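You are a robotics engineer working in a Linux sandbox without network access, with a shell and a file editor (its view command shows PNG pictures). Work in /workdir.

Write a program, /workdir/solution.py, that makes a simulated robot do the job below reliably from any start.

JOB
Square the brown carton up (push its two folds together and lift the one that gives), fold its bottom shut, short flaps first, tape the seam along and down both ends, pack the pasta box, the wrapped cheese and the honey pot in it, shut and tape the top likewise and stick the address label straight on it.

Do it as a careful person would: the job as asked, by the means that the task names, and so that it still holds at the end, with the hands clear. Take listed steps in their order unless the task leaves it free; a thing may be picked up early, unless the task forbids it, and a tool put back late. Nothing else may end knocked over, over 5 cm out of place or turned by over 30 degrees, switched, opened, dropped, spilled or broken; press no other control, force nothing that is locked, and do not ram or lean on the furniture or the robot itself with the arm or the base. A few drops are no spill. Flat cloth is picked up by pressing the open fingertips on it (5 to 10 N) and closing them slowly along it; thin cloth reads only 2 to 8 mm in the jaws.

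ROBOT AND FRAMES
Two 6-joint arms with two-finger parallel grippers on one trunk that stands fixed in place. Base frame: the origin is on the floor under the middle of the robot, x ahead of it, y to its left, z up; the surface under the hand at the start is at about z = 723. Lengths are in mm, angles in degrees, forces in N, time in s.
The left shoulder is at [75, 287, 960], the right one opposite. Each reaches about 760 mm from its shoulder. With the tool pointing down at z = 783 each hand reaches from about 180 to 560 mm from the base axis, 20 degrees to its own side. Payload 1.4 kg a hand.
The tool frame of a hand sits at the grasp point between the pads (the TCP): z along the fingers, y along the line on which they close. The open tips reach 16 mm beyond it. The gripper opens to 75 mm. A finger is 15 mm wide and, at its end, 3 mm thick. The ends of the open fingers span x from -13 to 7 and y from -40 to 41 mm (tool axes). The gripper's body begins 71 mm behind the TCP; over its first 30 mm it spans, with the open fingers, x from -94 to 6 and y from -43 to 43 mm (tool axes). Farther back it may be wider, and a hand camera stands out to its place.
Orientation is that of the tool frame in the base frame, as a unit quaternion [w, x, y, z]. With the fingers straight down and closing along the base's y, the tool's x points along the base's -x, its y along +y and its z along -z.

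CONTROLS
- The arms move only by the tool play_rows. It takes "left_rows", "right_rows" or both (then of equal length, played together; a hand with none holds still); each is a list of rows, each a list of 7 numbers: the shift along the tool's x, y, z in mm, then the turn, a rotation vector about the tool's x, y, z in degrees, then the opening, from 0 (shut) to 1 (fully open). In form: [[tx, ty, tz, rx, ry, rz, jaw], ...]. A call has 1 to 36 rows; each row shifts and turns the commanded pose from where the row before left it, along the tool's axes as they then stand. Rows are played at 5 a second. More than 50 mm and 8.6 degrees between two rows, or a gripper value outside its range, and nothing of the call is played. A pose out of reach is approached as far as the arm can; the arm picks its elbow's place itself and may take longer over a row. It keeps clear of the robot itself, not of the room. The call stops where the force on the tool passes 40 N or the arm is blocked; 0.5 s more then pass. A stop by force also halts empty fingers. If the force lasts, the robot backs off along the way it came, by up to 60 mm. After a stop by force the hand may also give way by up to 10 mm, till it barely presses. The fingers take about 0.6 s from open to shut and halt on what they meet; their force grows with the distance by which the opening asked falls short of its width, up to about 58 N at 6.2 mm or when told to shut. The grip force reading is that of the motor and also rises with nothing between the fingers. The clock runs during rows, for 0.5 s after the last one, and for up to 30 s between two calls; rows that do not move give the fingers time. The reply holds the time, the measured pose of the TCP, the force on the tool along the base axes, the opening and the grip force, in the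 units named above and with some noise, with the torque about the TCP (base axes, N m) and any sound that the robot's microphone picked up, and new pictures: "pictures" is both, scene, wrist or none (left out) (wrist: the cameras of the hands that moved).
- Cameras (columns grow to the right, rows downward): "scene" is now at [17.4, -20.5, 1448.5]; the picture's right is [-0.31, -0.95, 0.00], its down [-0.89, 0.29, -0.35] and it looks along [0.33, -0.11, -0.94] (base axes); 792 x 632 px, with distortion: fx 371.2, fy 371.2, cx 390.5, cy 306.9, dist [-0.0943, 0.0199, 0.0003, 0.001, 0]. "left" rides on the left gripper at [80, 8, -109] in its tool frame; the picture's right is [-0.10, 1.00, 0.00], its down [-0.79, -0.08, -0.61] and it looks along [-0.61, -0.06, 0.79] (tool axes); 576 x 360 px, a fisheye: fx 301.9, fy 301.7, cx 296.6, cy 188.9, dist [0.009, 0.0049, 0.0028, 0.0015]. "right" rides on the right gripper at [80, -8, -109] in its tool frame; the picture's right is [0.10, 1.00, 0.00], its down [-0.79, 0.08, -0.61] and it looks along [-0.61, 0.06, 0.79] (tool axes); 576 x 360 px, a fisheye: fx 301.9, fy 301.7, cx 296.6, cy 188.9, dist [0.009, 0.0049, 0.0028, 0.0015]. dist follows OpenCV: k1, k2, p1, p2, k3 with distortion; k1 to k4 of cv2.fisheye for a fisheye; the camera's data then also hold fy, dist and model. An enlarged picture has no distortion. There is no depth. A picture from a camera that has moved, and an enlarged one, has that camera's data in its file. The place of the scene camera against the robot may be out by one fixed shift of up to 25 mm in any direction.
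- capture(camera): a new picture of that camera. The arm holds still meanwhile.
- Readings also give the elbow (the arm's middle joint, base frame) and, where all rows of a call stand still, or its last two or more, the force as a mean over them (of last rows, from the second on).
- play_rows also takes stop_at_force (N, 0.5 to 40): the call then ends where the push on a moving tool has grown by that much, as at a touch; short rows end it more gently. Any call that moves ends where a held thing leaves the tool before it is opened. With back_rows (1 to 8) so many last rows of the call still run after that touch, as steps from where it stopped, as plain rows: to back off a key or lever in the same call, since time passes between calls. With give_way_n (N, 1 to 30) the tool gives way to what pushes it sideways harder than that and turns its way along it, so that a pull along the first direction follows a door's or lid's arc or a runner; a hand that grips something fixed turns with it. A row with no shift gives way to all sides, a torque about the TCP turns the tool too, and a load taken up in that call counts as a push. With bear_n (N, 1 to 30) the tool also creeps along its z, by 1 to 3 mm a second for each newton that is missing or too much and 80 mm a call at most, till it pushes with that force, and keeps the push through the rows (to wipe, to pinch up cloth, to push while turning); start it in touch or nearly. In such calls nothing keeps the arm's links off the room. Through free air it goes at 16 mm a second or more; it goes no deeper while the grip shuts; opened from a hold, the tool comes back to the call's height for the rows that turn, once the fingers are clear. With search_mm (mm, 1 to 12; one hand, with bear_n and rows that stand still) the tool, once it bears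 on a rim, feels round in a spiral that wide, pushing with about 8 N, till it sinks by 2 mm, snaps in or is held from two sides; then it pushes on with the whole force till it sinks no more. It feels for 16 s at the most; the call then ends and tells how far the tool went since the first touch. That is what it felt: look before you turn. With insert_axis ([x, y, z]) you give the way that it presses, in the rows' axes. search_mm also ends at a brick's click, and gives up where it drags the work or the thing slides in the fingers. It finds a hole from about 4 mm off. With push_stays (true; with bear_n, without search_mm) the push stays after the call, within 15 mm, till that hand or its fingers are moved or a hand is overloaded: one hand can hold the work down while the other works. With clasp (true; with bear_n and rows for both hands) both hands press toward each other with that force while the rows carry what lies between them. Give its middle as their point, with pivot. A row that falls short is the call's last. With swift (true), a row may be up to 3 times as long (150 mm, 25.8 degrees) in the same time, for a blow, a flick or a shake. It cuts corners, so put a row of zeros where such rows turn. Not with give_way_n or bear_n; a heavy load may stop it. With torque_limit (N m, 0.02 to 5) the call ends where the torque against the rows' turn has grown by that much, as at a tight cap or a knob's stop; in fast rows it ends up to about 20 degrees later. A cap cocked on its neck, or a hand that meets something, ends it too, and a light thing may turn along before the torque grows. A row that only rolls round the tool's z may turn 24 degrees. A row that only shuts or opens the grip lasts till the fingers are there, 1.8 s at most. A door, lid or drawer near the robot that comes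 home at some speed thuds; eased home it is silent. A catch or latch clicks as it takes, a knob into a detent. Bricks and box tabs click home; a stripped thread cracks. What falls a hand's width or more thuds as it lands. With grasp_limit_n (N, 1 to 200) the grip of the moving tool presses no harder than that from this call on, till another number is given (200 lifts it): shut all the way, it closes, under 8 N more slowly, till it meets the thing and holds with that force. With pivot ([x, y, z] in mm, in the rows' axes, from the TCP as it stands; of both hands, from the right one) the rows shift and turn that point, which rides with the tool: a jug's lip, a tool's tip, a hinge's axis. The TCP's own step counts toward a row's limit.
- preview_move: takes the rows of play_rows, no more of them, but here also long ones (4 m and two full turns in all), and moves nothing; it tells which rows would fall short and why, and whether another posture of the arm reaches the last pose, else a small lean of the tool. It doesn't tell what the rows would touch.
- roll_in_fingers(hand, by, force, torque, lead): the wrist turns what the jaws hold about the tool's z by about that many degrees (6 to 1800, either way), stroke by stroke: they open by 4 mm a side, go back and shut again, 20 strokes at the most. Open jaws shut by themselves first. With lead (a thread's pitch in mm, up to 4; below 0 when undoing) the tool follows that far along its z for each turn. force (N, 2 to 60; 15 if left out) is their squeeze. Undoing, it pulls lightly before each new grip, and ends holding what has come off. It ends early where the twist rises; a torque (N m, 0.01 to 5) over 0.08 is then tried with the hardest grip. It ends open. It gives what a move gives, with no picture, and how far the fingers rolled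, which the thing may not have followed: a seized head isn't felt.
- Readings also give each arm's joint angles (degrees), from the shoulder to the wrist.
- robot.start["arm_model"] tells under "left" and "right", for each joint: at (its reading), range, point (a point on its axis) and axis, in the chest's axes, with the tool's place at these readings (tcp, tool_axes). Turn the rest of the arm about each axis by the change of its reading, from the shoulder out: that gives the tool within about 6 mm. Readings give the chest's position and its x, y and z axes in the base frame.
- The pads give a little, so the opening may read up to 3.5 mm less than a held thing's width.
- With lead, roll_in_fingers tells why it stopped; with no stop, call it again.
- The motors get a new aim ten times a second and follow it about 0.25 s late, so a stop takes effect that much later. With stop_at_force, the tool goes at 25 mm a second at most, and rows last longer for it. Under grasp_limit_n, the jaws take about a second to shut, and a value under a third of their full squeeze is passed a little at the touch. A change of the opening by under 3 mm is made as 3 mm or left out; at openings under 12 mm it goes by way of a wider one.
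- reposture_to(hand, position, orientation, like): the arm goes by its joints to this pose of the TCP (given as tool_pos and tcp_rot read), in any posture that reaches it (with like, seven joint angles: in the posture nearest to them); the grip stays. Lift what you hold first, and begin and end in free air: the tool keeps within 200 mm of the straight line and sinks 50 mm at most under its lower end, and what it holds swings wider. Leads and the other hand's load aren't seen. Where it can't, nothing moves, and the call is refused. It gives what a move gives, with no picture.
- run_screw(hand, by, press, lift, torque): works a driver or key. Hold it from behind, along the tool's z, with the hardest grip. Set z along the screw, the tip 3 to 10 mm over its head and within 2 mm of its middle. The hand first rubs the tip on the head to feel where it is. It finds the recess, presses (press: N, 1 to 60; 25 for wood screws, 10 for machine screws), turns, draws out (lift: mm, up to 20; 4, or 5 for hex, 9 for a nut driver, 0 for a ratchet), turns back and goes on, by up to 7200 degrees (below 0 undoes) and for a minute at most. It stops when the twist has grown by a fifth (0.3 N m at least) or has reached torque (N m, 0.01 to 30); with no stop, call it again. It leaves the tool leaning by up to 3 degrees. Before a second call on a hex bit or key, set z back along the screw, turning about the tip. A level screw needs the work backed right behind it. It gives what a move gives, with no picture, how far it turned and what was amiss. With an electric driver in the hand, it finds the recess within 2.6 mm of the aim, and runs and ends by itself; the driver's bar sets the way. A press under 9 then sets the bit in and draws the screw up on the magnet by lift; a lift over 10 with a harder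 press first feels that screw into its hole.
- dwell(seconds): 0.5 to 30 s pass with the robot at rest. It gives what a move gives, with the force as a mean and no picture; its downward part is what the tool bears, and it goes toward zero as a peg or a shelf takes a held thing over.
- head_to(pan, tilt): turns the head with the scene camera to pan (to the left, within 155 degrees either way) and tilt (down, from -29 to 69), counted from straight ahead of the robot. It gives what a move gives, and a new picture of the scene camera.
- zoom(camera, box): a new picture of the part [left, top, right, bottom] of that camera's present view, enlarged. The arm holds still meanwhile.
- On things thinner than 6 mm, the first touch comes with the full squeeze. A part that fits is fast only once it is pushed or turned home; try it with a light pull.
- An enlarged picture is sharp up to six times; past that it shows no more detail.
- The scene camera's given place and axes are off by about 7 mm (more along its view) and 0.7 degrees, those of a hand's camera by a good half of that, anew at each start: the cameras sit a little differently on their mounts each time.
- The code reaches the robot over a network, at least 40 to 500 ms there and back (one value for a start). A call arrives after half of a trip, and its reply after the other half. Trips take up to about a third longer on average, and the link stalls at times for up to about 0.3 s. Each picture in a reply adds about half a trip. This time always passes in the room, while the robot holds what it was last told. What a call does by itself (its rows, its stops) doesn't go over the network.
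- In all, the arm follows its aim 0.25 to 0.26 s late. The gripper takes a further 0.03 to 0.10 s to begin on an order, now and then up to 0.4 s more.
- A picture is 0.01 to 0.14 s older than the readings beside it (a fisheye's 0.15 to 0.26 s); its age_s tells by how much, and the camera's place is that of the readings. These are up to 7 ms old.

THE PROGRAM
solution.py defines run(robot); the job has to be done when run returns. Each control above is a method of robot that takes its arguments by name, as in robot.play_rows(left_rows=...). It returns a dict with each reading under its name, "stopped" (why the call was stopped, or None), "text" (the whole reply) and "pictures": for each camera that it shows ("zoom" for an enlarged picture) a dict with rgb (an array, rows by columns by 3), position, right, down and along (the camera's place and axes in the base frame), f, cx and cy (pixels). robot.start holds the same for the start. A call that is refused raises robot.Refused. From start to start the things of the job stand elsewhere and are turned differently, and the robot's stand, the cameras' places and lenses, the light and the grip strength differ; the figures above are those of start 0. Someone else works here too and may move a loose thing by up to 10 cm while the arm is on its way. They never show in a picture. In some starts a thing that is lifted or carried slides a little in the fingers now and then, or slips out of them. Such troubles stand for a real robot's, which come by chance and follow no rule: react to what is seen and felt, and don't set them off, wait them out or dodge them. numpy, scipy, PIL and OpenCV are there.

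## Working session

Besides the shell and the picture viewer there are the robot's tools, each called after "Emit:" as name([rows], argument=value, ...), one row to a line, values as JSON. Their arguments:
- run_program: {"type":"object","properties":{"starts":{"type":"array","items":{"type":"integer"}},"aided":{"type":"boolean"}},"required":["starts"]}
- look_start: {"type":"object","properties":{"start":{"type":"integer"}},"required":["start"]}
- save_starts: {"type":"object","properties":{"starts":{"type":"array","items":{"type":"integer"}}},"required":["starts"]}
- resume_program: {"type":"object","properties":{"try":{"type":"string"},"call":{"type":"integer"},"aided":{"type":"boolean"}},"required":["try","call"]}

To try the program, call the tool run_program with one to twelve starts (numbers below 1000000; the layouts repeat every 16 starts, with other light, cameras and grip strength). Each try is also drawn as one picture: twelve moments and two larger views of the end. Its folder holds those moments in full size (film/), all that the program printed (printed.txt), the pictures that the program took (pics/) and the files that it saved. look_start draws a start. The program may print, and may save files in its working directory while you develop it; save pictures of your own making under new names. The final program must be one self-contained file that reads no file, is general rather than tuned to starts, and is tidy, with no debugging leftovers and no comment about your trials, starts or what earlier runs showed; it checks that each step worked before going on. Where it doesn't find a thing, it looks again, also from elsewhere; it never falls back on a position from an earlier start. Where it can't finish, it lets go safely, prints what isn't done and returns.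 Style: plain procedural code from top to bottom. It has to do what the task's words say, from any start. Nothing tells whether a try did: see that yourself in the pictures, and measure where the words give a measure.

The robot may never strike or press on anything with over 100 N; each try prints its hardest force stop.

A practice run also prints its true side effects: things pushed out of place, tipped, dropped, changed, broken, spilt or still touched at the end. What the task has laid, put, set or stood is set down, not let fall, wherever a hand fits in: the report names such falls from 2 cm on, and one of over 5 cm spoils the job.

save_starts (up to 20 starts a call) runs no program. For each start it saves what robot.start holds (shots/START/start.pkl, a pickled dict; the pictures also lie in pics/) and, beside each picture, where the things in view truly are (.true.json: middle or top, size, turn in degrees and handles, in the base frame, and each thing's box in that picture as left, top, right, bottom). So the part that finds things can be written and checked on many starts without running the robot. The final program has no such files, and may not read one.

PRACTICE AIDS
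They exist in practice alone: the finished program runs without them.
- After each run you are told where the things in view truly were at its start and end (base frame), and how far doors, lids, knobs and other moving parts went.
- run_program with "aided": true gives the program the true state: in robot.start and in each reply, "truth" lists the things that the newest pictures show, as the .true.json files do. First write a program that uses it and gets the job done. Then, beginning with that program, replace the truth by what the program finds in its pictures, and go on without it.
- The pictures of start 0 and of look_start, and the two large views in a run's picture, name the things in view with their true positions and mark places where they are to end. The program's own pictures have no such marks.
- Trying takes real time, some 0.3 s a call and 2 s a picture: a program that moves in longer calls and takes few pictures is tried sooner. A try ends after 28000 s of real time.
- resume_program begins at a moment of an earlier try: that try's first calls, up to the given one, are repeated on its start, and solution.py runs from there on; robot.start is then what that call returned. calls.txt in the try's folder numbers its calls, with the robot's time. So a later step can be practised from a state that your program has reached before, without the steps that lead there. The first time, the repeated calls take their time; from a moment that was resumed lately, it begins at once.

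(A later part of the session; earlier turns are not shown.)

```bash
cd /workdir && cat src/n_label.py src/y_run.py dev/z_dev.py; cat dev/sum.py
```

```text
# ---------------------------------------------------------------- the label

LABEL_ASIDE, LABEL_GRIP = 38, -41


def label_way(place, axes, pitch, swing, jaw=0):
    """The left fingertips at a place, nearly level and one above the other, for a label that has these axes."""
    return way(place, axes @ pointing("left", pitch, 0, -90, swing), jaw)


def laying_ways(carton, pitch, swing):
    """The label's free end comes down first, and the rest is laid toward the robot."""
    return [label_way(on_top(carton, LABEL_GRIP + ahead, LABEL_ASIDE, up), carton["axes"], pitch, swing)
            for ahead, up in ((24, 95), (21, 58), (10, 36), (3, 19), (0, 6))]


def take_label():
    """Pinches the end of the label that juts from the feeder and peels it off; gives the hand's pitch and swing."""
    def pinch(label, pitch, swing):
        return label_way(label["place"] + label["axes"] @ vec(LABEL_GRIP, 0, 74), label["axes"], pitch, swing, 30)

    def worth(choice):
        solids = surroundings(but="label") + carton_solids() + obstacles()[:1]
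        return min(ease("left", [drawn_back(pinch(label, *choice), *back) for back in ((0, 0), (50, 0), (50, 70))], solids),
                   ease("left", laying_ways(WORLD["carton"], *choice)))

    for _ in range(4):
        label = find_thing("label")
        choice = choose([(pitch, swing) for swing in (0, 12, -12, 24, -24) for pitch in (68, 62)], worth, 8)[0]
        travel("left", drawn_back(pinch(label, *choice), 50), rest=1)
        now = locate_again(close_picture("label", label), "label", label, 15)
        #D print('  label', choice, '%.2f %.2f' % (now['share'], now['colour']), now['count'], now['place'] - label['place'])
        if now["count"] < 20 or now["share"] > 0.4 and norm(now["place"] - label["place"]) < 6:
            settle("left", within=1.5)
            move({"left": [pinch(label, *choice)]}, mm=8, rest=1)
            move({"left": [aim("left", jaw=0)]}, grasp_limit_n=20, rest=1)
            #D lab('shut')
            move({"left": [aim("left", up * Z - back * label["axes"][:, 0]) for back, up in ((3, 15), (10, 35), (25, 60), (45, 95))]}, mm=6)
            balls = np.array([(x, 30, z, 24) for x in (-20, 20) for z in (50, 90)], float)
            ARM["left"]["load"] = {"name": "label", "weight": 0, "middle": TIP, "balls": balls, "stance": choice}
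            return choice
    raise Trouble("the label is not caught")


def lay_label(choice):
    travel("left", laying_ways(WORLD["carton"], *choice)[0])
    path = laying_ways(track_carton(WORLD["carton"]), *choice)
    move({"left": path[:1]}, rest=0.6)
    settle("left", within=1.5)
    move({"left": path[1:]}, mm=5, rest=0.4)
    ARM["left"]["load"] = None
    WORLD["placed"].append("label")
    #D lab('lay')


def smooth_label():
    """Presses the label's far end down, draws the left finger out from under its near end, and strokes it flat."""
    carton, room = WORLD["carton"], room_for("right", 0)

    def finger(stance, along, aside=0, up=0, newtons=7):
        axes = pointing("right", *stance, yaw_of(carton))
        return way(on_top(carton, along, LABEL_ASIDE + aside, up), axes, 0, TIP + vec(8, 3, 0) * np.tanh(-4 * axes[2]), -newtons * Z * (up == 0))

    def worth(stance):
        reach = ease("right", [finger(stance, along, aside, up) for along in (-52, 52) for aside in (-25, 25) for up in (0, 40)], surroundings())
        return min(reach, *(room(joints_at("right", finger(stance, along, 0, 30))) / 3 for along in (46, 24)))

    stance, value = choose([(pitch, roll, spin) for spin in (-90, 45) for roll in (50, 40, 30) for pitch in (20, 12, 28)], worth, 6)
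    #D print('  stance', stance, value)
    travel("right", finger(stance, 46, 0, 40))
    settle("right", within=2)
    move({"right": [finger(stance, 46, 0, 3), finger(stance, 46), finger(stance, 26)]}, mm=5, rest=0.4)
    #D lab('press')
    move({"left": [aim("left", jaw=10)]}, rest=0.8)
    move({"left": [aim("left", -45 * carton["axes"][:, 0])]}, mm=5)
    move({"left": [drawn_back(aim("left"), 40, 40)]})
    park("left")
    move({"right": [finger(stance, -54), finger(stance, -54, 0, 20)]}, mm=6)
    for aside, start, end in ((25, 50, -54), (-25, 50, -54), (0, 10, 54)):
        move({"right": [finger(stance, start, aside, 20), finger(stance, start, aside, 3)]}, mm=14)
        move({"right": [finger(stance, start, aside), finger(stance, end, aside), finger(stance, end, aside, 20)]}, mm=7)
    move({"right": [aim("right", 50 * Z)]})


def label_askew():
    """By how many degrees the label on the carton is askew; nothing if none is seen there."""
    carton = look_at_carton(flaps=0)
    spot = on_top(carton, 0, LABEL_ASIDE)
    label = locate(scene_picture(spot, 170), "stuck label", spot, 44, yaw_of(carton) + np.arange(-20, 21, 4), 4, spot[2])
    #D print('  stuck', (label['place'] - spot) @ carton['axes'], label['yaw'] - yaw_of(carton), '%.2f %.2f' % (label['share'], label['colour'])); lab('done'); shot('end', spot, 190)
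    return abs(label["yaw"] - yaw_of(carton)) if label["colour"] > 0.4 and label["share"] > 0.4 else None


def stick_label():
    for _ in range(4):
        askew = label_askew() if "label" in WORLD["placed"] else None
        if askew is not None:
            if askew > 5:
                print(f"The label is on, but askew by {askew:.0f} degrees.")
            return
        lay_label(ARM["left"]["load"]["stance"] if ARM["left"]["load"] else take_label())
        smooth_label()
    raise Trouble("the label is not on the carton")
# ---------------------------------------------------------------- the job

STEPS = (("measuring the arms", calibrate), ("finding the things", survey), ("squaring the carton up", square_up),
         ("standing it up", stand_up), ("folding its bottom shut", fold_bottom), ("taping its bottom", tape_seam),
         ("turning it over", turn_over), ("packing it", pack), ("folding its top shut", fold_top), ("taping its top", tape_seam),
         ("sticking the label on", stick_label))


def back_off(hand):
    """Ends a hand's push, lets go of a flap, and takes the hand up."""
    arm = ARM[hand]
    if arm["load"] and arm["load"]["weight"] and read_gap(hand) < 12:
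        arm["load"] = None
    jaw = 0 if arm["load"] else read_gap(hand) + 15 * (read_gap(hand) > 0.8)
    arm["trim"], here = np.zeros(6), way_at(hand, read_joints(hand), jaw)
    play({hand: [here]}, rest=0.8)
    if here["place"][2] < 960:
        lifts = [drawn_back(here, back, up) for up in (100, 60, 25) for back in (15, 50)]
        move({hand: [choose(lifts, lambda lift: ease(hand, [lift]), 1)[0]]}, mm=12)


def let_go():
    """Frees both hands after some trouble, and sets down what they hold."""
    for action, hand in itertools.product((back_off, put_back, park), ("right", "left")):
        if action is not put_back or ARM[hand]["load"] and ARM[hand]["load"]["weight"]:
            try:
                action(hand)
            except Trouble as trouble:
                print(f"Trouble while letting go: {trouble}.")


def look_again():
    """Finds the carton after some trouble, whatever has become of it."""
    carton = WORLD["carton"]
    if carton and is_shut(carton) and not is_lying(carton):
        look_at_carton(flaps=0, or_else=[{**carton, "upper": AJAR}], anyhow=True)
    elif carton:
        look_at_carton(shear=8, flaps=0 if is_shut(carton) else 20, anyhow=True)


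def carry_out(what, step):
    """Does a step of the job, and takes it up again after trouble; tells whether it got done."""
    for attempt in range(4):
        try:
            if attempt:
                look_again()
            step()
            return True
        except Trouble as trouble:
            #D troubled(step, trouble)
            print(f"Trouble while {what}: {trouble}.")
            let_go()
    return False


def begin(robot):
    LINK.update(robot=robot, reading=robot.start)
    for hand in SIDE:
        ARM[hand].update(errors=USUAL_ERRORS, trim=np.zeros(6), load=None, aim={"jaw": JAW_SPAN, "at": TIP})
        take_over(hand)


def run(robot):
    begin(robot)
    for number, (what, step) in enumerate(STEPS):
        if not carry_out(what, step):
            print("Not done: " + ", ".join(what for what, _ in STEPS[number:]) + ".")
            return
    print("The carton is packed, taped and labelled.")

# ================================================================ dev hooks
import pickle, time, traceback
np.set_printoptions(precision=1,suppress=True,linewidth=220)
_log=open('log.txt','w')
def _fmt(x): return '%.1f'%x if isinstance(x,(float,np.floating)) else str(x)
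def print(*a): _log.write(' '.join(map(_fmt,a)).replace('np.float64','').replace('array','')+'\n'); _log.flush()
TRUTH={}; NCALL=[0]; SHOTS=[0]
_call=call
def call(name,**k):
    try: r=_call(name,**k)
    except Trouble as e: print('  REFUSED',NCALL[0],str(e)[:200]); raise
    NCALL[0]+=1
    for e in r.get('truth') or []: TRUTH[e['name'].replace('brown carton ','')]=e
    t=[l for l in r['text'].split('\n') if not l.startswith(('clock','stops so','left_','right_','chest','head','pictures','left joints','right joints','truth','heard: rip'))]
    if name=='play_rows' and t and 'as much as was asked' not in t[0]: print('  TEXT',NCALL[0],' | '.join(t)[:160])
    return r
def T(n,k='centre'): return vec(*TRUTH[n][k])
def refresh(): call('capture',camera='scene')
def angles():
    g=lambda k:f"{TRUTH[k]['now']:.0f}" if k in TRUTH else '?'
    return 'wall '+g('left wall')+' B '+' '.join(g(f'{a} bottom flap') for a in('left','right','front','back'))+' T '+' '.join(g(f'{a} top flap') for a in('left','right','front','back'))
def true_carton():
    try:
        P=[T(f'{k} {e} flap','pivot') for k in('front','back') for e in('bottom','top')]; a=T('front bottom flap','axis')
        return '%s yaw %.0f'%(np.mean(P,0).round(),wrapped(heading(a),180))
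    except KeyError: return '?'
def tell(tag,*a):
    if TRUTH: refresh()
    print(' ',tag,'#%d'%NCALL[0],*a,'|',true_carton(),angles())
def force(h): return vec(*LINK['reading'][h+'_ft_force']).round()
def off(h): return (where(h,aim(h)['at'])-aim(h)['place']).round()
def save(name,pic,pts=None,solids=()):
    im=(255*(np.clip(np.exp(pic['light'])-12,0,255)/255)**0.8).astype(np.uint8)[:,:,::-1].copy()
    if pts is not None:
        for u,v in project(pic,pts[in_view(pic,pts,solids)]): cv2.circle(im,(int(u*8),int(v*8)),9,(0,255,255),-1,cv2.LINE_AA,3)
    cv2.imwrite('s%03d_%s.jpg'%(NCALL[0],name.replace(' ','')),im)
def shot(name,place=None,half=260):
    save(name,scene_picture(place if place is not None else WORLD['carton']['middle'] if WORLD['carton'] else WORLD['mat'],half))
def stash(name,**d):
    if 'picture' in d: d['picture']={k:v for k,v in d['picture'].items() if k not in('light','slopes')}
    pickle.dump(dict(d,truth=dict(TRUTH),call=NCALL[0]),open('d%03d_%s.pkl'%(NCALL[0],name.replace(' ','')),'wb'))
def mark(name):
    call('dwell',seconds=0.5)
    W={k:({a:b for a,b in v.items() if a not in('light','slopes')} if k=='view' else v) for k,v in WORLD.items()}
    pickle.dump(dict(ARM=ARM,WORLD=W,heard=LINK['heard'],T=TRUTH,n=NCALL[0],name=name,clock=LINK['reading']['clock']),open(f'mark_{name}.pkl','wb'))
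    print('MARK',name,NCALL[0],'t',round(LINK['reading']['clock']),time.strftime('%H:%M'))
def run(robot):
    begin(robot); steps=[s for s in STEPS]
    names=[s[1].__name__ for s in steps]; names[5]='tape_bottom'; names[9]='tape_top'; first=0
    if STATES:
        seen={e['name'].replace('brown carton ',''):e for e in robot.start.get('truth') or []}
        STATE=min(STATES,key=lambda s:abs(s['clock']-robot.start['clock'])+sum(norm(vec(*e['centre'])-vec(*s['T'][n]['centre'])) for n,e in seen.items() if 'centre' in e and 'centre' in s['T'].get(n,{})))
        print('FROM',STATE['name'],STATE['n'])
        for h in SIDE: ARM[h].update(STATE['ARM'][h])
        WORLD.update(STATE['WORLD']); LINK['heard']=STATE['heard']; TRUTH.update(STATE['T']); NCALL[0]=STATE['n']
        if STATE['name'] in names: first=names.index(STATE['name'])+1
    todo=[(n,globals()[n]) for n in PLAN] if PLAN else list(zip(names,[s[1] for s in steps]))[first:]
    try:
        for name,step in todo:
            if not carry_out(name,step): print('FAILED',name,NCALL[0]); break
            mark(name)
            if name==LAST: break
        else: print('END')
    except Exception: print('CRASH',traceback.format_exc()[-700:])
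    if not KEEP_HEAD: call('head_to',pan=150,tilt=0)
NAMES={'tape gun':'red tape gun','label':'address label'}
def seen_thing(name,t,n=1):
    e=TRUTH.get(NAMES.get(name,name)); d='?'
    if e: d='%s %.0f'%((t['place']-vec(*(e['handles'][0] if 'gun' in name else e['centre'])))[:2].round(),wrapped(t['yaw']-e['yaw']-(90 if name=='label' else 0),180)*(name!='honey pot'))
    print('  saw',name[:7],n,t['place'][:2].round(),round(t['yaw']),'err',d,'%.2f %.2f'%(t['share'],t['colour']),t['count'])
def seen_carton(picture,guess,c,near,far,shear,flaps):
    e=carton_edges(c,bent_creases(c)); save('carton',picture,e[0],e[2]); stash('carton',picture=picture,guess=guess,found=c,shear=shear,flaps=flaps)
    print('  carton #%d'%NCALL[0],c['middle'].round(),'yaw %.0f sh %.0f'%(yaw_of(c),c['shear']),c['upper'].round(),'%.2f %.2f c%.2f'%(near['share'],far['share'],credit(picture,{**c,'share':1})),'|',true_carton(),angles())
def true_grasp():
    if 'red tape gun' not in TRUTH: return ''
    refresh(); e=TRUTH['red tape gun']; p,R=pose_of('right'); a,b=vec(*e['handles'][0]),vec(*e['centre'])
    return 'true',R.T@(a-p),R.T@(b-a)
def in_carton(name):
    try:
        P=[T(f'{k} {e} flap','pivot') for k in('front','back') for e in('bottom','top')]; yaw=wrapped(heading(T('front bottom flap','axis')),180); e=TRUTH[name]
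        return 'true',((vec(*e['centre'])-np.mean(P,0))@turn(Z*yaw)).round(),round(wrapped(e['yaw']-yaw,180)),e.get('tilt')
    except KeyError: return '?'

def roller(tag,*a):
    c=WORLD['carton']; t='?'
    if TRUTH:
        refresh(); e=TRUTH['red tape gun']; H=vec(*e['handles'][0]); d=unit(vec(*e['centre'])-H); G=pose_of('right')[1]@ARM['right']['load']['pose'][1]
        G=Rotation.from_rotvec(np.cross(G@unit(vec(93.4,17.5,0)),d)).as_matrix()@G; R=H+G@vec(235,-34,0)
        P=[T(f'{k} {e} flap','pivot') for k in('front','back') for e in('bottom','top')]; yaw=wrapped(heading(T('front bottom flap','axis')),180)
        t=((R-np.mean(P,0))@turn(Z*yaw)-53*Z).round()
    print(' ',tag,'#%d'%NCALL[0],*a,'read',roller_at(c).round(),'true',t,'rip',heard('rip'),heard('snap'),'|',true_carton(),angles()[5:])

def far_end():
    c=WORLD['carton']; P=on_top(c,124,0,-25); best=None
    for d in (150,120):
      for az in (30,45,60):
        for el in (20,35,50):
          for sp in range(-180,180,30):
            v=turn(Z*(yaw_of(c)+az))@vec(cos(el),0,sin(el))
            for tilt in (0,25):
              w=way(P+v*d,frame(-v,Z)@turn(Z*sp)@turn(Y*(38-tilt)),0,vec(80,8,-109)); e=ease('left',[w],obstacles())
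              if e>6 and (best is None or (cos(az)*cos(el),e)>best[0]): best=((cos(az)*cos(el),e),w)
    if best: travel('left',best[1],rest=1); save('far',hand_picture('left')); park()
def lab(tag):
    e='?'
    if TRUTH: refresh(); e=TRUTH['address label']; e=in_carton('address label'),e['foot_top_z']
    print(' ',tag,'#%d'%NCALL[0],e,'gap',read_gap('left'),read_gap('right'),off('left'),off('right'),force('right')); shot(tag,where('left')+40*X,110)
def held(name,tag):
    if not TRUTH: return
    h=GOODS[name]['hand']; pic=hand_picture(h); refresh(); e=TRUTH[name]; p,R=pose_of(h); L=ARM[h]['load']
    save(tag,pic); stash(tag+name[:3],picture=pic,rgb=(np.exp(pic['light'])-12).clip(0,255).astype(np.uint8),load=L,pose=(p,R))
    print('  held',tag,'#%d'%NCALL[0],'in hand',(R.T@(vec(*e['centre'])-p)).round(),'model',L['middle'].round(),'tilt',e.get('tilt'),off(h),read_gap(h),in_carton(name))
def troubled(step,e):
    print('RETRY',step.__name__,NCALL[0],str(e)[:110])
    try: tell('fail'); shot('fail')
    except Exception: pass
#!/usr/bin/env python3
"sum.py run: one compact report a start"
import sys,glob,re
for d in sorted(glob.glob(f'/workdir/runs/{sys.argv[1]}*'),key=lambda d:int(d.split('start')[1])):
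    try: L=open(d+'/log.txt').read().split('\n')
    except OSError: continue
    o=[]
    for l in L:
        s=l.strip()
        if l.startswith('MARK'): w=s.split(); o.append('%s:%s'%(''.join(p[:2] for p in w[1].split('_')),w[2]))
        elif l.startswith('FROM'): o.append('('+s[5:]+')')
        elif l.startswith(('FAILED','CRASH','END','RETRY','Not done')) or 'Error' in l: o.append('\n    '+s[:150])
        elif s.startswith(('TEXT','REFUSED')) and not re.fullmatch(r'TEXT \d+ heard: (snap|rip|click)(, (snap|rip|click))*',s): o.append('['+re.sub(r'\s+',' ',s[5:])[:70]+']')
        elif s.startswith('tape '): v=list(map(int,s.split()[1:])); o.append('<%s|%s>'%(''.join('#' if x>5 else '.' for x in v[:12]),''.join('#' if x>5 else '.' for x in v[12:])))
        elif s.startswith('stuck'): o.append('{'+s[6:]+'}')
    print(d.split('/')[-1],*o)
```

```bash
cd /workdir && grep -h "inhand" runs/102_*/log.txt runs/101_*/log.txt | cut -c1-110 | awk '{print}' | head -150; ls runs/102_start12 | head -80
```

```text
  inhand 1.0 0.19 21.8 ('true', ([ 32.8,   3. , -21.9]), ([-81.5,  17.1,  46.5]))
  inhand 0.8 0.19 21.8 ('true', ([ 33.4,   2.7, -21.2]), ([-80.8,  17.3,  47.7]))
  inhand 2.5 0.50 21.8 ('true', ([ 29.2,   0.7, -19.6]), ([-80.3,  16.1,  49.1]))
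  inhand 2.3 0.47 21.8 ('true', ([ 31.4,   3.4, -23.8]), ([-80.4,  18.9,  48.8]))
  inhand 0.8 0.19 21.8 ('true', ([ 32.3,   2.4, -23.1]), ([-81.5,  16.7,  46.2]))
  inhand 9.5 0.02 21.3 ('true', ([50.3, -0.4, -6.7]), ([-69.7,  18. ,  62.1]))
  inhand 7.3 0.02 21.3 ('true', ([45.5, -0.3, -6.2]), ([-68. ,  16.9,  65. ]))
  inhand -9.0 0.06 21.3 ('true', ([44.3, -0.9, -4.6]), ([-68.9,  16.6,  63. ]))
  inhand 2.5 0.17 21.9 ('true', ([ 32.6,   0.3, -22.1]), ([-81.5,  17. ,  46.5]))
  inhand 2.3 0.18 21.9 ('true', ([ 34.3,   1.4, -22.4]), ([-81. ,  16.3,  47.3]))
  inhand 1.5 0.47 21.9 ('true', ([ 35.7,  -4.2, -20.5]), ([-82. ,  15.3,  46.9]))
  inhand 1.3 0.39 21.9 ('true', ([ 35.7,   0.6, -25.2]), ([-80.9,  19.4,  45.9]))
  inhand 2.5 0.20 21.8 ('true', ([ 27.6,   3.5, -20.6]), ([-80.4,  18.8,  46.4]))
  inhand 2.5 0.20 21.8 ('true', ([ 30.2,   2.2, -19.5]), ([-80.6,  17.6,  46.6]))
  inhand 2.8 0.48 21.8 ('true', ([ 34.3,  -2. , -17.1]), ([-80.8,  16.7,  46. ]))
  inhand 2.3 0.43 21.8 ('true', ([ 30.9,   3. , -20.7]), ([-81. ,  19.3,  46.1]))
  inhand 2.3 0.21 21.8 ('true', ([ 28.2,   2.1, -20.2]), ([-80.3,  18.2,  46.5]))
  inhand 2.3 0.21 21.8 ('true', ([ 30. ,   1.9, -19.7]), ([-81. ,  18.6,  47.5]))
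  inhand 2.0 0.50 21.8 ('true', ([ 32.7,  -5.3, -16.1]), ([-80.7,  15.9,  45.7]))
  inhand 1.8 0.45 21.8 ('true', ([ 30.7,   3.3, -20.3]), ([-80.3,  19.9,  45.8]))
  inhand 2.3 0.16 21.8 ('true', ([ 34.8,   0.9, -24.7]), ([-81.3,  16.9,  46.6]))
  inhand 2.5 0.12 21.8 ('true', ([ 36.6,   0.4, -25.5]), ([-81.,  17.,  47.]))
  inhand 6.5 0.42 21.8 ('true', ([ 33.9,  -4.6, -23.9]), ([-77.8,  15.7,  52.8]))
  inhand 7.0 0.41 21.8 ('true', ([ 34.,   1., -27.]), ([-77.5,  18.3,  52.4]))
  inhand 2.0 0.11 21.8 ('true', ([ 34.5,  -0. , -23.9]), ([-80.3,  17.1,  46.2]))
  inhand 2.3 0.09 21.8 ('true', ([ 37.4,   0.2, -25.7]), ([-80.7,  17.6,  47.3]))
  inhand 2.5 0.44 21.8 ('true', ([ 37.4,  -4.4, -20.6]), ([-81.7,  15.9,  46.7]))
  inhand 2.0 0.44 21.8 ('true', ([ 37.2,   1.1, -23.1]), ([-81.2,  18.7,  45.6]))
  inhand 2.5 0.10 21.8 ('true', ([ 40.2,   0.8, -27.3]), ([-81. ,  17. ,  47.3]))
  inhand 1.3 0.13 21.8 ('true', ([ 41.4,   0.1, -26.1]), ([-81.2,  16.2,  47.7]))
  inhand 2.3 0.31 21.8 ('true', ([ 34. ,  -4.4, -20.2]), ([-81.6,  15.1,  46.4]))
  inhand 2.5 0.24 21.8 ('true', ([ 39.7,  -1.5, -24.1]), ([-81.4,  19.3,  45.8]))
  inhand 2.3 0.08 21.8 ('true', ([ 40.1,   0.9, -27. ]), ([-81.1,  15.4,  46.8]))
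  inhand 2.3 0.09 21.8 ('true', ([ 41.7,  -1.1, -26.4]), ([-80.6,  15.3,  48. ]))
  inhand 3.3 0.29 21.8 ('true', ([ 34.1,  -5.2, -20.1]), ([-81.4,  15.7,  46.6]))
  inhand 3.3 0.26 21.8 ('true', ([ 39. ,  -1.1, -25. ]), ([-80.8,  18.8,  46.9]))
  inhand 2.0 0.25 21.8 ('true', ([ 33.8,   0.1, -23.3]), ([-81.5,  16.5,  46.8]))
  inhand 2.3 0.18 21.8 ('true', ([ 36.7,  -1.2, -24.1]), ([-80.8,  16.6,  47.9]))
  inhand 7.0 0.36 21.8 ('true', ([ 29.6,  -1.9, -27.1]), ([-77.3,  16.5,  54. ]))
  inhand 6.8 0.43 21.8 ('true', ([ 29.3,   1.3, -28.9]), ([-76.2,  19.8,  54.1]))
  inhand 2.3 0.22 21.8 ('true', ([ 34.6,  -1.5, -23.5]), ([-80.5,  17.8,  46.3]))
  inhand 1.3 0.18 21.8 ('true', ([ 37.6,  -2.2, -23.2]), ([-80.2,  17.2,  46.7]))
  inhand 5.5 0.51 21.8 ('true', ([ 29.8,  -1.7, -24.7]), ([-78.6,  16.2,  52.2]))
  inhand 5.0 0.37 21.8 ('true', ([ 30. ,   1.1, -24.8]), ([-78. ,  19.6,  49.8]))
  inhand 3.3 0.15 21.7 ('true', ([ 28.3,  -3.3, -20.7]), ([-81.4,  17. ,  46. ]))
  inhand 3.8 0.11 21.7 ('true', ([ 29. ,  -3.3, -18.6]), ([-80.9,  17.6,  46.8]))
  inhand 3.3 0.47 21.7 ('true', ([ 28.1,   4.1, -18.5]), ([-82.2,  16.9,  45.6]))
  inhand 3.3 0.47 21.7 ('true', ([ 28.2,   4.7, -22. ]), ([-81.5,  19.7,  45.8]))
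  inhand 2.8 0.15 21.7 ('true', ([ 26.7,  -1.5, -20.2]), ([-81. ,  17.7,  46.5]))
  inhand 3.0 0.13 21.7 ('true', ([ 28. ,  -2.8, -18.6]), ([-81.1,  16.8,  46.7]))
  inhand 2.8 0.44 21.7 ('true', ([ 25.7,   4.4, -18.4]), ([-81.7,  16.1,  45.3]))
  inhand 1.5 0.45 21.7 ('true', ([ 26.6,   5.2, -21.1]), ([-81.4,  19.5,  44.1]))
  inhand 2.5 0.28 21.8 ('true', ([ 29.7,   3.2, -20.4]), ([-80.6,  18.4,  46.4]))
  inhand 1.8 0.42 21.8 ('true', ([ 31.5,   3.2, -20.9]), ([-80.8,  18.4,  45.7]))
  inhand 1.8 0.32 21.8 ('true', ([ 34.2,  -0.5, -16.8]), ([-81.9,  16.9,  45.9]))
  inhand 9.3 0.20 21.8 ('true', ([ 33.5,   3.1, -20.7]), ([-81.5,  18.5,  45.9]))
  inhand 2.8 0.33 21.8 ('true', ([ 29.5,   2.1, -21.2]), ([-80.7,  18.3,  46.3]))
  inhand 2.3 0.42 21.8 ('true', ([ 31.1,   2.8, -21.9]), ([-80.1,  18.4,  46.9]))
  inhand 9.8 0.26 21.8 ('true', ([ 33.3,   2.9, -21.1]), ([-80.6,  19.8,  46.2]))
  inhand 2.5 0.28 21.8 ('true', ([ 30. ,   3. , -21.8]), ([-80.6,  17.9,  46.6]))
  inhand 2.0 0.41 21.8 ('true', ([ 31.9,   2.9, -22.5]), ([-80.6,  18.8,  46.3]))
  inhand 9.8 0.25 21.8 ('true', ([ 34.3,   3. , -21.9]), ([-80.7,  19.3,  45.7]))
  inhand 2.8 0.29 21.8 ('true', ([ 31. ,   1.9, -21.7]), ([-80.6,  18.9,  46.8]))
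  inhand 2.0 0.42 21.8 ('true', ([ 33.1,   2.2, -22.3]), ([-80.4,  19.1,  46.6]))
  inhand 10.0 0.24 21.8 ('true', ([ 35.4,   3.1, -22.2]), ([-80.2,  19.4,  46.5]))
  inhand 3.0 0.29 21.8 ('true', ([ 29.5,   2.6, -21. ]), ([-79.9,  19.3,  46.3]))
  inhand 2.3 0.41 21.8 ('true', ([ 31.5,   2.8, -21.8]), ([-80.6,  18. ,  46.6]))
  inhand 9.5 0.25 21.8 ('true', ([ 33.8,   2.9, -21.8]), ([-80.7,  19.4,  46.1]))
  inhand 3.0 0.28 21.8 ('true', ([ 30.2,   2.3, -21.8]), ([-80.6,  19.4,  46.5]))
  inhand 2.3 0.40 21.8 ('true', ([ 31.7,   3. , -22.9]), ([-80. ,  18.8,  47.3]))
  inhand 9.8 0.26 21.8 ('true', ([ 34.1,   3.3, -22.1]), ([-80.3,  19.8,  46.4]))
  inhand 2.5 0.30 21.8 ('true', ([ 30.1,   1.5, -21.4]), ([-80.7,  19. ,  46.5]))
  inhand 4.8 0.37 21.8 ('true', ([ 30.4,   2.2, -24.2]), ([-77.7,  19.5,  51.5]))
  inhand 11.3 0.32 21.8 ('true', ([ 31.9,   2.9, -24.2]), ([-76.9,  19.4,  51.5]))
  inhand 2.8 0.34 21.8 ('true', ([ 30.5,   1.9, -21. ]), ([-80.7,  18.9,  46.6]))
  inhand 2.8 0.51 21.8 ('true', ([ 30. ,   2. , -20.4]), ([-81.2,  17.4,  46.7]))
  inhand 2.5 0.42 21.8 ('true', ([ 32.1,   0.9, -20.8]), ([-80.9,  16.9,  47.4]))
  inhand 12.0 0.35 21.8 ('true', ([ 33.9,   2.8, -23.8]), ([-77.1,  19.7,  52. ]))
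  inhand 2.8 0.48 21.8 ('true', ([ 29.6,   0.3, -20.2]), ([-80.8,  18. ,  47.1]))
  inhand 2.0 0.41 21.8 ('true', ([ 30.9,  -0.4, -20.8]), ([-80.2,  19.1,  47.7]))
  inhand 9.3 0.25 21.8 ('true', ([ 34.2,   3.4, -21.1]), ([-81.1,  19. ,  46.5]))
  inhand 2.5 0.50 21.8 ('true', ([ 29.2,  -0.4, -20.8]), ([-80.8,  18.3,  47. ]))
  inhand 2.5 0.42 21.8 ('true', ([ 31.5,   0.2, -21.2]), ([-80.8,  18.4,  47. ]))
  inhand 9.5 0.25 21.8 ('true', ([ 34.2,   3.4, -22. ]), ([-81. ,  19.5,  47. ]))
  inhand 2.3 0.49 21.8 ('true', ([ 29. ,   0.3, -21.1]), ([-81.4,  18.1,  46.9]))
  inhand 1.8 0.42 21.8 ('true', ([ 30.4,   0.1, -22.1]), ([-80.4,  17.6,  47.1]))
  inhand 10.3 0.32 21.8 ('true', ([ 32.5,   2.8, -23.5]), ([-79.4,  19.6,  49.6]))
  inhand 2.8 0.50 21.8 ('true', ([ 29.7,   0.1, -20.8]), ([-81.5,  17.9,  47. ]))
  inhand 2.3 0.42 21.8 ('true', ([ 31.9,   0.3, -21. ]), ([-81.2,  18.4,  46.4]))
  inhand 9.5 0.24 21.8 ('true', ([ 33.9,   2.5, -21.6]), ([-80.5,  19.9,  46.2]))
  inhand 2.8 0.53 21.8 ('true', ([ 28.4,   0.4, -19.9]), ([-80.9,  17.9,  46.1]))
  inhand 2.5 0.42 21.8 ('true', ([ 30.7,   0.1, -20.7]), ([-81.7,  17.3,  46.8]))
  inhand 9.8 0.25 21.8 ('true', ([ 33. ,   2.8, -20.8]), ([-80.3,  19.7,  45.4]))
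  inhand 2.5 0.52 21.8 ('true', ([ 28.3,   0.1, -19.6]), ([-81.4,  18.3,  46.1]))
  inhand 2.5 0.42 21.8 ('true', ([ 29.8,   0.1, -20.5]), ([-80.2,  18. ,  46.3]))
  inhand 9.5 0.24 21.8 ('true', ([ 32.7,   3.8, -21.3]), ([-80.3,  18.6,  46.1]))
  inhand 3.0 0.55 21.8 ('true', ([ 30.5,   0.2, -20.1]), ([-81.3,  17.4,  46.5]))
  inhand 2.5 0.43 21.8 ('true', ([ 31.6,  -0.1, -20.5]), ([-80.4,  18.5,  46.7]))
  inhand 10.8 0.22 21.8 ('true', ([ 35.5,   2.5, -20.4]), ([-81.4,  19.5,  45.8]))
  inhand 3.0 0.52 21.8 ('true', ([ 30.1,  -0. , -19.2]), ([-81.1,  18.6,  46.5]))
  inhand 2.3 0.43 21.8 ('true', ([ 31.8,   0.4, -19.1]), ([-80.8,  18.9,  46. ]))
  inhand 9.8 0.24 21.8 ('true', ([ 34. ,   2. , -20.7]), ([-80.5,  20.9,  46.8]))
  inhand 3.0 0.48 21.8 ('true', ([ 29.5,   2.2, -20.7]), ([-80.9,  16.8,  46.6]))
  inhand 2.5 0.43 21.8 ('true', ([ 32.1,   0.6, -22.5]), ([-80.8,  17.6,  47.3]))
  inhand 9.5 0.26 21.8 ('true', ([ 34.8,   2.4, -22.1]), ([-80.7,  19.8,  46. ]))
  inhand 2.8 0.12 21.8 ('true', ([ 30.9,   5.9, -22.5]), ([-80.4,  18.4,  46.4]))
  inhand 2.8 0.11 21.8 ('true', ([ 33.7,   4.4, -22.2]), ([-81.2,  18.8,  46.9]))
  inhand 6.3 0.56 21.8 ('true', ([ 29. ,  -7.3, -19.5]), ([-77.4,  16.1,  53.5]))
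  inhand 6.0 0.47 21.8 ('true', ([ 29.2,  -0.1, -24.2]), ([-76.4,  19.8,  52.6]))
  inhand 3.3 0.15 21.8 ('true', ([ 32.2,   5.3, -22. ]), ([-81.1,  18.4,  47. ]))
  inhand 3.3 0.11 21.8 ('true', ([ 35.2,   4.3, -22.2]), ([-80.7,  18.5,  47.7]))
  inhand 2.8 0.61 21.8 ('true', ([ 40.2,  -4.5, -18.3]), ([-80.7,  17.6,  47.4]))
  inhand 1.5 0.46 21.8 ('true', ([ 35.3,   0.8, -19.4]), ([-80.7,  19.2,  45.2]))
  inhand 2.0 0.19 21.8 ('true', ([ 31.8,   5.8, -22. ]), ([-80.4,  17.7,  46.9]))
  inhand 2.0 0.12 21.8 ('true', ([ 33.6,   4.6, -22. ]), ([-80.8,  18.2,  46.6]))
  inhand 1.0 0.48 21.8 ('true', ([27.8,  0.1, -9.8]), ([-80.1,  15. ,  47.6]))
  inhand 0.8 0.46 21.8 ('true', ([ 27.2,   3.8, -12.9]), ([-80.1,  19.2,  47. ]))
  inhand 2.0 0.18 21.8 ('true', ([ 31.6,   4.7, -21.7]), ([-80.6,  18.4,  46.3]))
  inhand 2.0 0.12 21.8 ('true', ([ 33.7,   4.3, -22.8]), ([-80.9,  17.6,  48. ]))
  inhand 1.5 0.47 21.8 ('true', ([ 37.3,   3.2, -19.1]), ([-80.6,  18.3,  46. ]))
  inhand 1.8 0.18 21.8 ('true', ([ 30.7,   5.9, -20.6]), ([-80.7,  17.1,  46.2]))
  inhand 1.8 0.13 21.8 ('true', ([ 33.2,   5.3, -22. ]), ([-81.5,  17.6,  47.2]))
  inhand 2.0 0.49 21.8 ('true', ([ 35.4,  -0.1, -11.5]), ([-81.8,  15.3,  45.9]))
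  inhand 2.0 0.50 21.8 ('true', ([ 35.4,   2.7, -17.2]), ([-79.8,  18.7,  46.7]))
  inhand 2.0 0.18 21.8 ('true', ([ 28. ,   5.1, -20.1]), ([-80.9,  17.4,  47. ]))
  inhand 1.8 0.19 21.8 ('true', ([ 30.3,   2.3, -18.8]), ([-80.8,  17.6,  47.1]))
  inhand 4.0 0.38 21.8 ('true', ([ 31.4,   2.5, -20.8]), ([-78.6,  17.1,  50.7]))
  inhand 3.5 0.35 21.8 ('true', ([ 29.3,   2.8, -21.6]), ([-78.8,  20.7,  49.2]))
  inhand 1.5 0.13 21.8 ('true', ([ 26.8,   5.6, -19.5]), ([-81.1,  16.7,  46.4]))
  inhand 2.3 0.20 21.8 ('true', ([ 29.5,   4.5, -19.2]), ([-80.6,  17. ,  47.2]))
  inhand 0.8 0.19 21.8 ('true', ([ 31.6,   2.4, -18.5]), ([-80.6,  17.4,  46.5]))
  inhand 3.3 0.39 21.8 ('true', ([ 28.3,   4.1, -20.7]), ([-79.2,  20.1,  49.4]))
  inhand 1.8 0.23 21.8 ('true', ([ 33.2,  -2.4, -22.6]), ([-81.2,  17.7,  46.2]))
  inhand 2.0 0.21 21.8 ('true', ([ 35.2,  -1.8, -22.5]), ([-80.8,  18. ,  46.8]))
  inhand 2.3 0.50 21.8 ('true', ([ 35.4,  -6.5, -22.9]), ([-80.9,  16.5,  46.7]))
  inhand 1.0 0.50 21.8 ('true', ([ 36. ,  -0.4, -24.4]), ([-81.9,  20.1,  44. ]))
  inhand 1.5 0.28 21.8 ('true', ([ 33.7,  -1.3, -22.7]), ([-80.8,  18.2,  46.7]))
  inhand 1.5 0.21 21.8 ('true', ([ 35.5,  -1.7, -22.6]), ([-80.3,  18. ,  47.7]))
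  inhand 1.8 0.48 21.8 ('true', ([ 35.1,  -4.8, -21.7]), ([-81.6,  16.9,  46.3]))
  inhand 1.8 0.45 21.8 ('true', ([ 35.1,   0.5, -25. ]), ([-81.5,  20. ,  46.3]))
  inhand 2.5 0.41 21.9 ('true', ([ 41.2,   0. , -27.3]), ([-81.2,  16.4,  46.8]))
  inhand 2.3 0.38 21.9 ('true', ([ 42. ,   0.4, -27.3]), ([-81.2,  16.2,  47.6]))
  inhand 2.8 0.49 21.9 ('true', ([ 36.6,  -8.5, -19.7]), ([-81. ,  15.8,  45.7]))
  inhand 1.8 0.43 21.9 ('true', ([ 41.4,  -3.4, -24.1]), ([-80.8,  18.7,  45.9]))
  inhand 2.8 0.41 21.9 ('true', ([ 41.1,   1. , -27.1]), ([-80. ,  17.1,  46.7]))
  inhand 2.8 0.38 21.9 ('true', ([ 43.7,  -0. , -27.6]), ([-80.3,  16.6,  47.1]))
  inhand 2.8 0.49 21.9 ('true', ([ 38. ,  -9.5, -20.6]), ([-80.6,  16. ,  46.8]))
  inhand 1.8 0.38 21.9 ('true', ([ 43.6,  -3.3, -25. ]), ([-81.2,  18.9,  46. ]))
  inhand 2.8 0.23 21.6 ('true', ([ 31. ,   1. , -22.4]), ([-80.5,  18.4,  46.1]))
  inhand 2.8 0.19 21.6 ('true', ([ 32.9,   1.3, -22.8]), ([-81.2,  17.4,  47.2]))
calls.txt
d100_carton.pkl
d118_carton.pkl
d133_carton.pkl
d150_carton.pkl
d164_carton.pkl
d177_carton.pkl
d192_carton.pkl
d207_carton.pkl
d303_carton.pkl
d322_carton.pkl
d338_carton.pkl
d350_carton.pkl
d364_liftedpas.pkl
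d368_aloftpas.pkl
d372_overpas.pkl
d375_nearpas.pkl
d383_carton.pkl
d407_liftedwra.pkl
d411_aloftwra.pkl
d418_overwra.pkl
d421_nearwra.pkl
d430_carton.pkl
d457_liftedhon.pkl
d462_alofthon.pkl
d467_overhon.pkl
d470_nearhon.pkl
d478_carton.pkl
d495_carton.pkl
d528_carton.pkl
d544_carton.pkl
d587_carton.pkl
d602_carton.pkl
d617_carton.pkl
film
film.png
log.txt
mark_calibrate.pkl
mark_fold_bottom.pkl
mark_fold_top.pkl
mark_pack.pkl
mark_square_up.pkl
mark_stand_up.pkl
mark_survey.pkl
mark_tape_bottom.pkl
mark_turn_over.pkl
pics
printed.txt
s100_carton.jpg
s109_pinch.jpg
s118_carton.jpg
s133_carton.jpg
s150_carton.jpg
s164_carton.jpg
s177_carton.jpg
s192_carton.jpg
s197_tapegun.jpg
s201_inhand.jpg
s204_inhand.jpg
s207_carton.jpg
s215_inhand.jpg
s266_inhand.jpg
s303_carton.jpg
s304_tape.jpg
s322_carton.jpg
s330_pinch.jpg
s338_carton.jpg
s350_carton.jpg
s354_pastabox.jpg
s364_lifted.jpg
s368_aloft.jpg
s372_over.jpg
s375_near.jpg
s383_carton.jpg
s385_in.jpg
s395_wrappedcheese.jpg
s407_lifted.jpg
s411_aloft.jpg
s418_over.jpg
s421_near.jpg
```

```bash
cd /workdir && ls runs/102_start12/*inhand* runs/102_start27/*inhand* | head -20; cat dev/m.py; python3 - <<'E'
import cv2,glob,numpy as np
fs=sorted(glob.glob('runs/102_start12/s*inhand.jpg'))[:9]+sorted(glob.glob('runs/102_start27/s*inhand.jpg'))[:4]
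ims=[cv2.imread(f) for f in fs][:12]
for im,f in zip(ims,fs): cv2.putText(im,f[9:],(5,20),0,0.6,(0,255,255),2)
rows=[np.hstack(ims[i:i+3]) for i in range(0,12,3)]
cv2.imwrite('pics/m.png',np.vstack(rows))
E
```

```text
runs/102_start12/s201_inhand.jpg
runs/102_start12/s204_inhand.jpg
runs/102_start12/s215_inhand.jpg
runs/102_start12/s266_inhand.jpg
runs/102_start12/s538_inhand.jpg
runs/102_start12/s541_inhand.jpg
runs/102_start12/s552_inhand.jpg
runs/102_start12/s570_inhand.jpg
runs/102_start27/s1027_inhand.jpg
runs/102_start27/s1030_inhand.jpg
runs/102_start27/s1048_inhand.jpg
runs/102_start27/s1108_inhand.jpg
runs/102_start27/s1111_inhand.jpg
runs/102_start27/s1129_inhand.jpg
runs/102_start27/s1176_inhand.jpg
runs/102_start27/s1179_inhand.jpg
runs/102_start27/s1197_inhand.jpg
runs/102_start27/s1249_inhand.jpg
runs/102_start27/s1252_inhand.jpg
runs/102_start27/s1270_inhand.jpg
#!/usr/bin/env python3
"m.py try pattern [cols] [width]: montage into /workdir/pics/m.png"
import sys,glob,os
from PIL import Image,ImageDraw
d=sorted(glob.glob(f'/workdir/runs/{sys.argv[1]}'))+sorted(glob.glob(f'/workdir/runs/{sys.argv[1]}*')); d=d[0]
fs=[f for p in sys.argv[2].split(',') for f in sorted(glob.glob(d+'/'+p))]
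cols=int(sys.argv[3]) if len(sys.argv)>3 else 3; w=int(sys.argv[4]) if len(sys.argv)>4 else 500
if not fs: Image.new('RGB',(20,20)).save('/workdir/pics/m.png'); print('none'); sys.exit()
ims=[Image.open(f).convert('RGB') for f in fs]; ims=[i.resize((w,int(i.height*w/i.width)),Image.LANCZOS) for i in ims]
g=float(os.environ.get('G',0.75)); ims=[i.point(lambda v:int(255*(v/255)**g)) for i in ims]
rows=[ims[i:i+cols] for i in range(0,len(ims),cols)]; H=sum(max(i.height for i in r) for r in rows)
o=Image.new('RGB',(cols*w,H)); y=0; k=0
for r in rows:
    for j,i in enumerate(r):
        o.paste(i,(j*w,y)); ImageDraw.Draw(o).text((j*w+3,y+3),os.path.basename(fs[k])[:-4],fill=(255,255,0)); k+=1
    y+=max(i.height for i in r)
o.save('/workdir/pics/m.png'); print(len(fs),o.size)
```

View /workdir/pics/m.png

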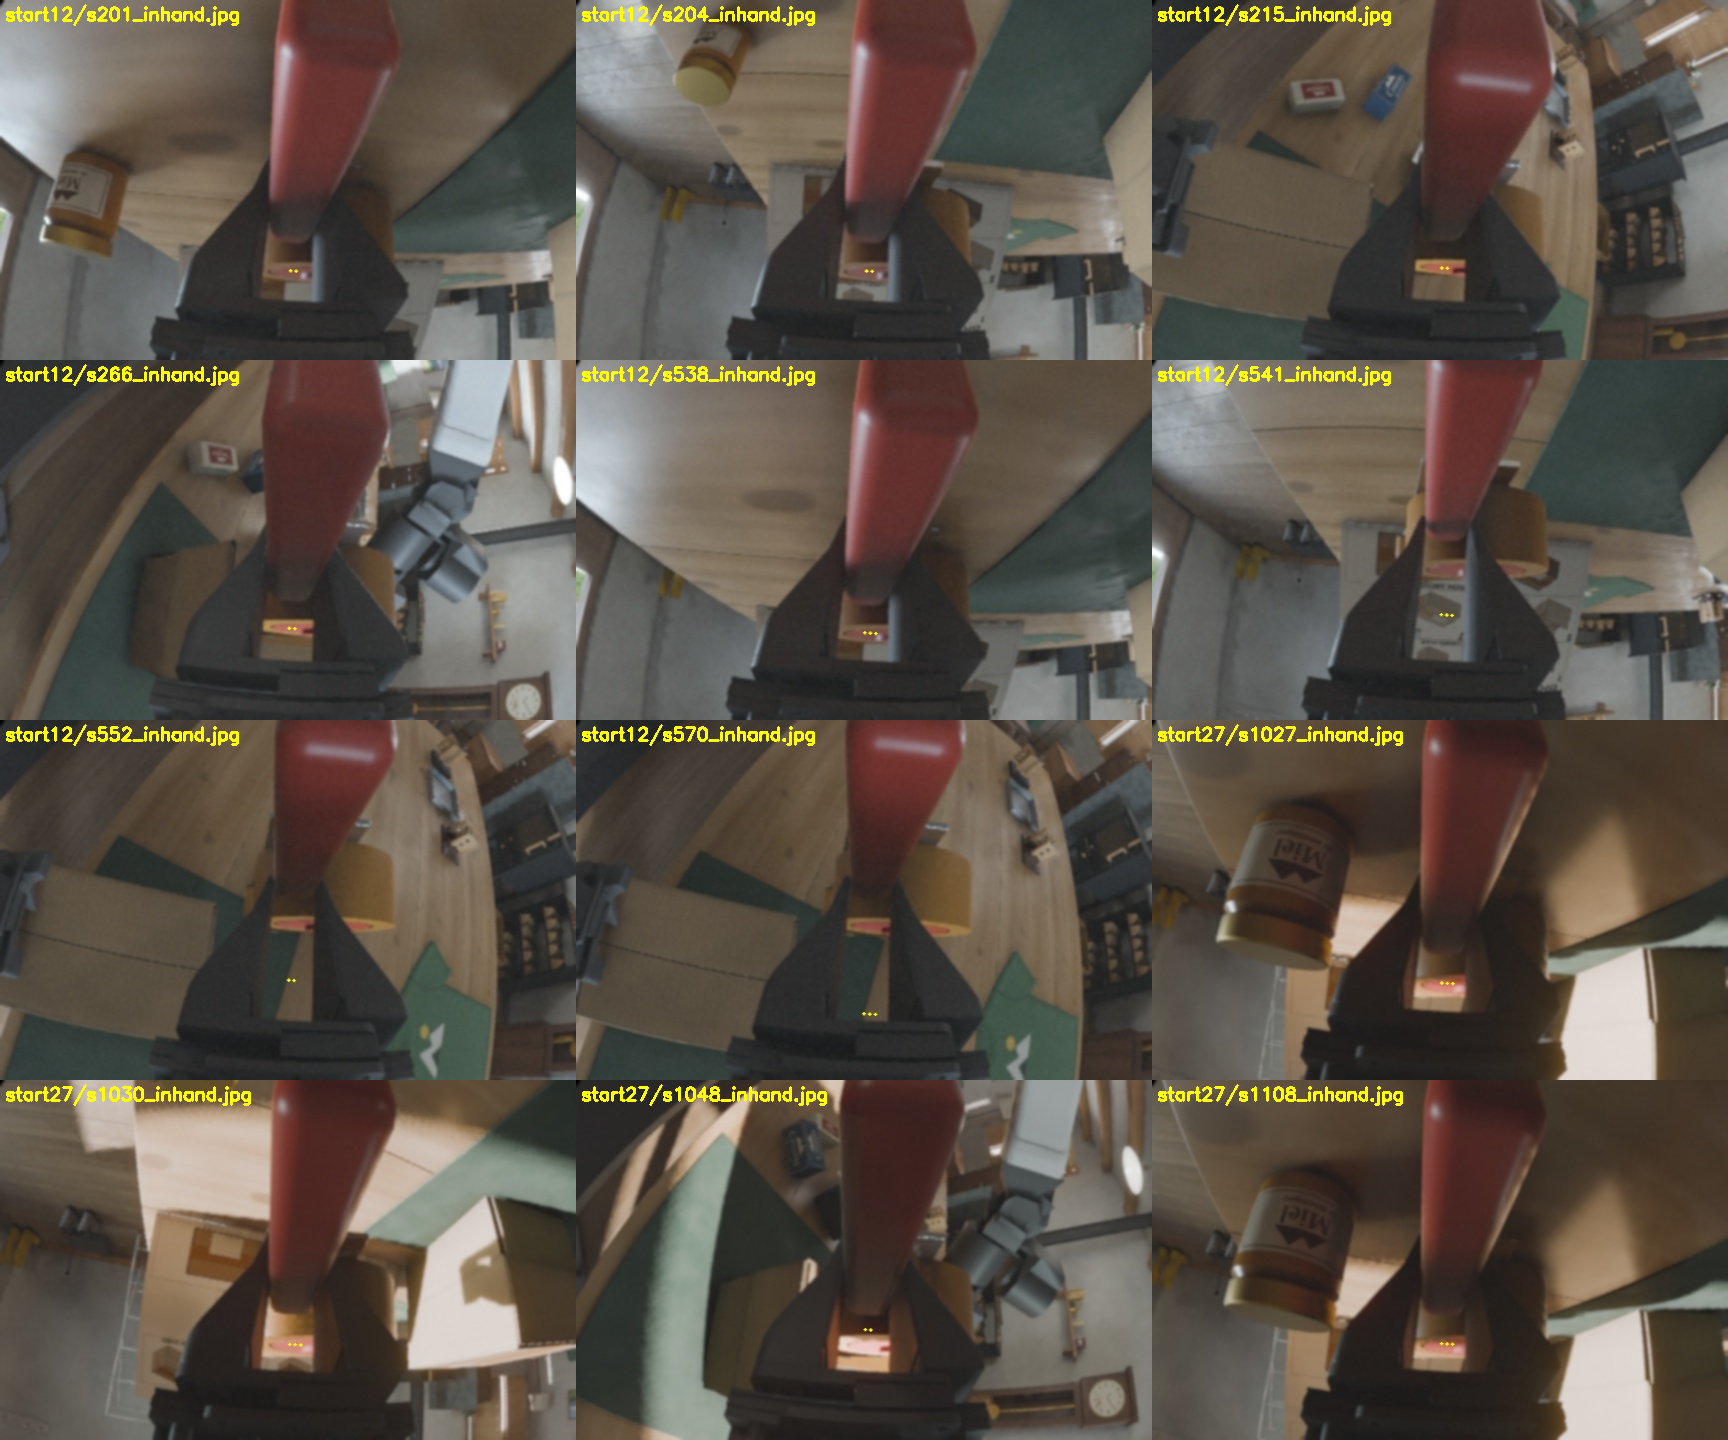

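```bash
cd /workdir && ls runs/102_start27/pics | wc -l; ls runs/102_start27/pics | sed -n 1,12p; grep -n "track\|inhand" runs/102_start27/log.txt | sed -n 1,14p | cut -c1-140; sed -n 195,300p runs/102_start27/calls.txt | grep -v "play_rows" | cut -c1-100 | grep -v "capture" | head -30
```

```text
1184
000_left.json
000_left.png
000_right.json
000_right.png
000_scene.json
000_scene.png
004_scene.json
004_scene.png
005_zoom.json
005_zoom.png
006_zoom.json
006_zoom.png
56:  inhand 2.5 0.28 21.8 ('true', ([ 29.7,   3.2, -20.4]), ([-80.6,  18.4,  46.4]))
57:  inhand 1.8 0.42 21.8 ('true', ([ 31.5,   3.2, -20.9]), ([-80.8,  18.4,  45.7]))
60:  track 0.60 83 [ 0.5 -0.7  0. ] -1.5 | [407.  19. 855.] 11 [408.  24. 854.] yaw 13
61:  inhand 1.8 0.32 21.8 ('true', ([ 34.2,  -0.5, -16.8]), ([-81.9,  16.9,  45.9]))
73:  track 0.62 156 [-4.9  2.8  0. ] 2.1 | [514.  44. 855.] 13 [515.  49. 854.] yaw 14
79:  inhand 9.3 0.20 21.8 ('true', ([ 33.5,   3.1, -20.7]), ([-81.5,  18.5,  45.9]))
80:  track 0.53 113 [ 0.7 -4.   0. ] -0.1 | [515.  40. 855.] 13 [516.  44. 854.] yaw 14
99:  inhand 2.8 0.33 21.8 ('true', ([ 29.5,   2.1, -21.2]), ([-80.7,  18.3,  46.3]))
100:  inhand 2.3 0.42 21.8 ('true', ([ 31.1,   2.8, -21.9]), ([-80.1,  18.4,  46.9]))
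106:  inhand 9.8 0.26 21.8 ('true', ([ 33.3,   2.9, -21.1]), ([-80.6,  19.8,  46.2]))
107:  track 0.58 101 [11.2 -5.1  0. ] 0.3 | [525.  40. 855.] 14 [516.  42. 854.] yaw 14
128:  inhand 2.5 0.28 21.8 ('true', ([ 30. ,   3. , -21.8]), ([-80.6,  17.9,  46.6]))
129:  inhand 2.0 0.41 21.8 ('true', ([ 31.9,   2.9, -22.5]), ([-80.6,  18.8,  46.3]))
135:  inhand 9.8 0.25 21.8 ('true', ([ 34.3,   3. , -21.9]), ([-80.7,  19.3,  45.7]))
213 535.2 s zoom
226 554.5 s zoom
262 618.3 s zoom
263 621.4 s zoom
264 621.9 s zoom
265 623.4 s zoom
278 647.5 s zoom
297 686.4 s zoom
```

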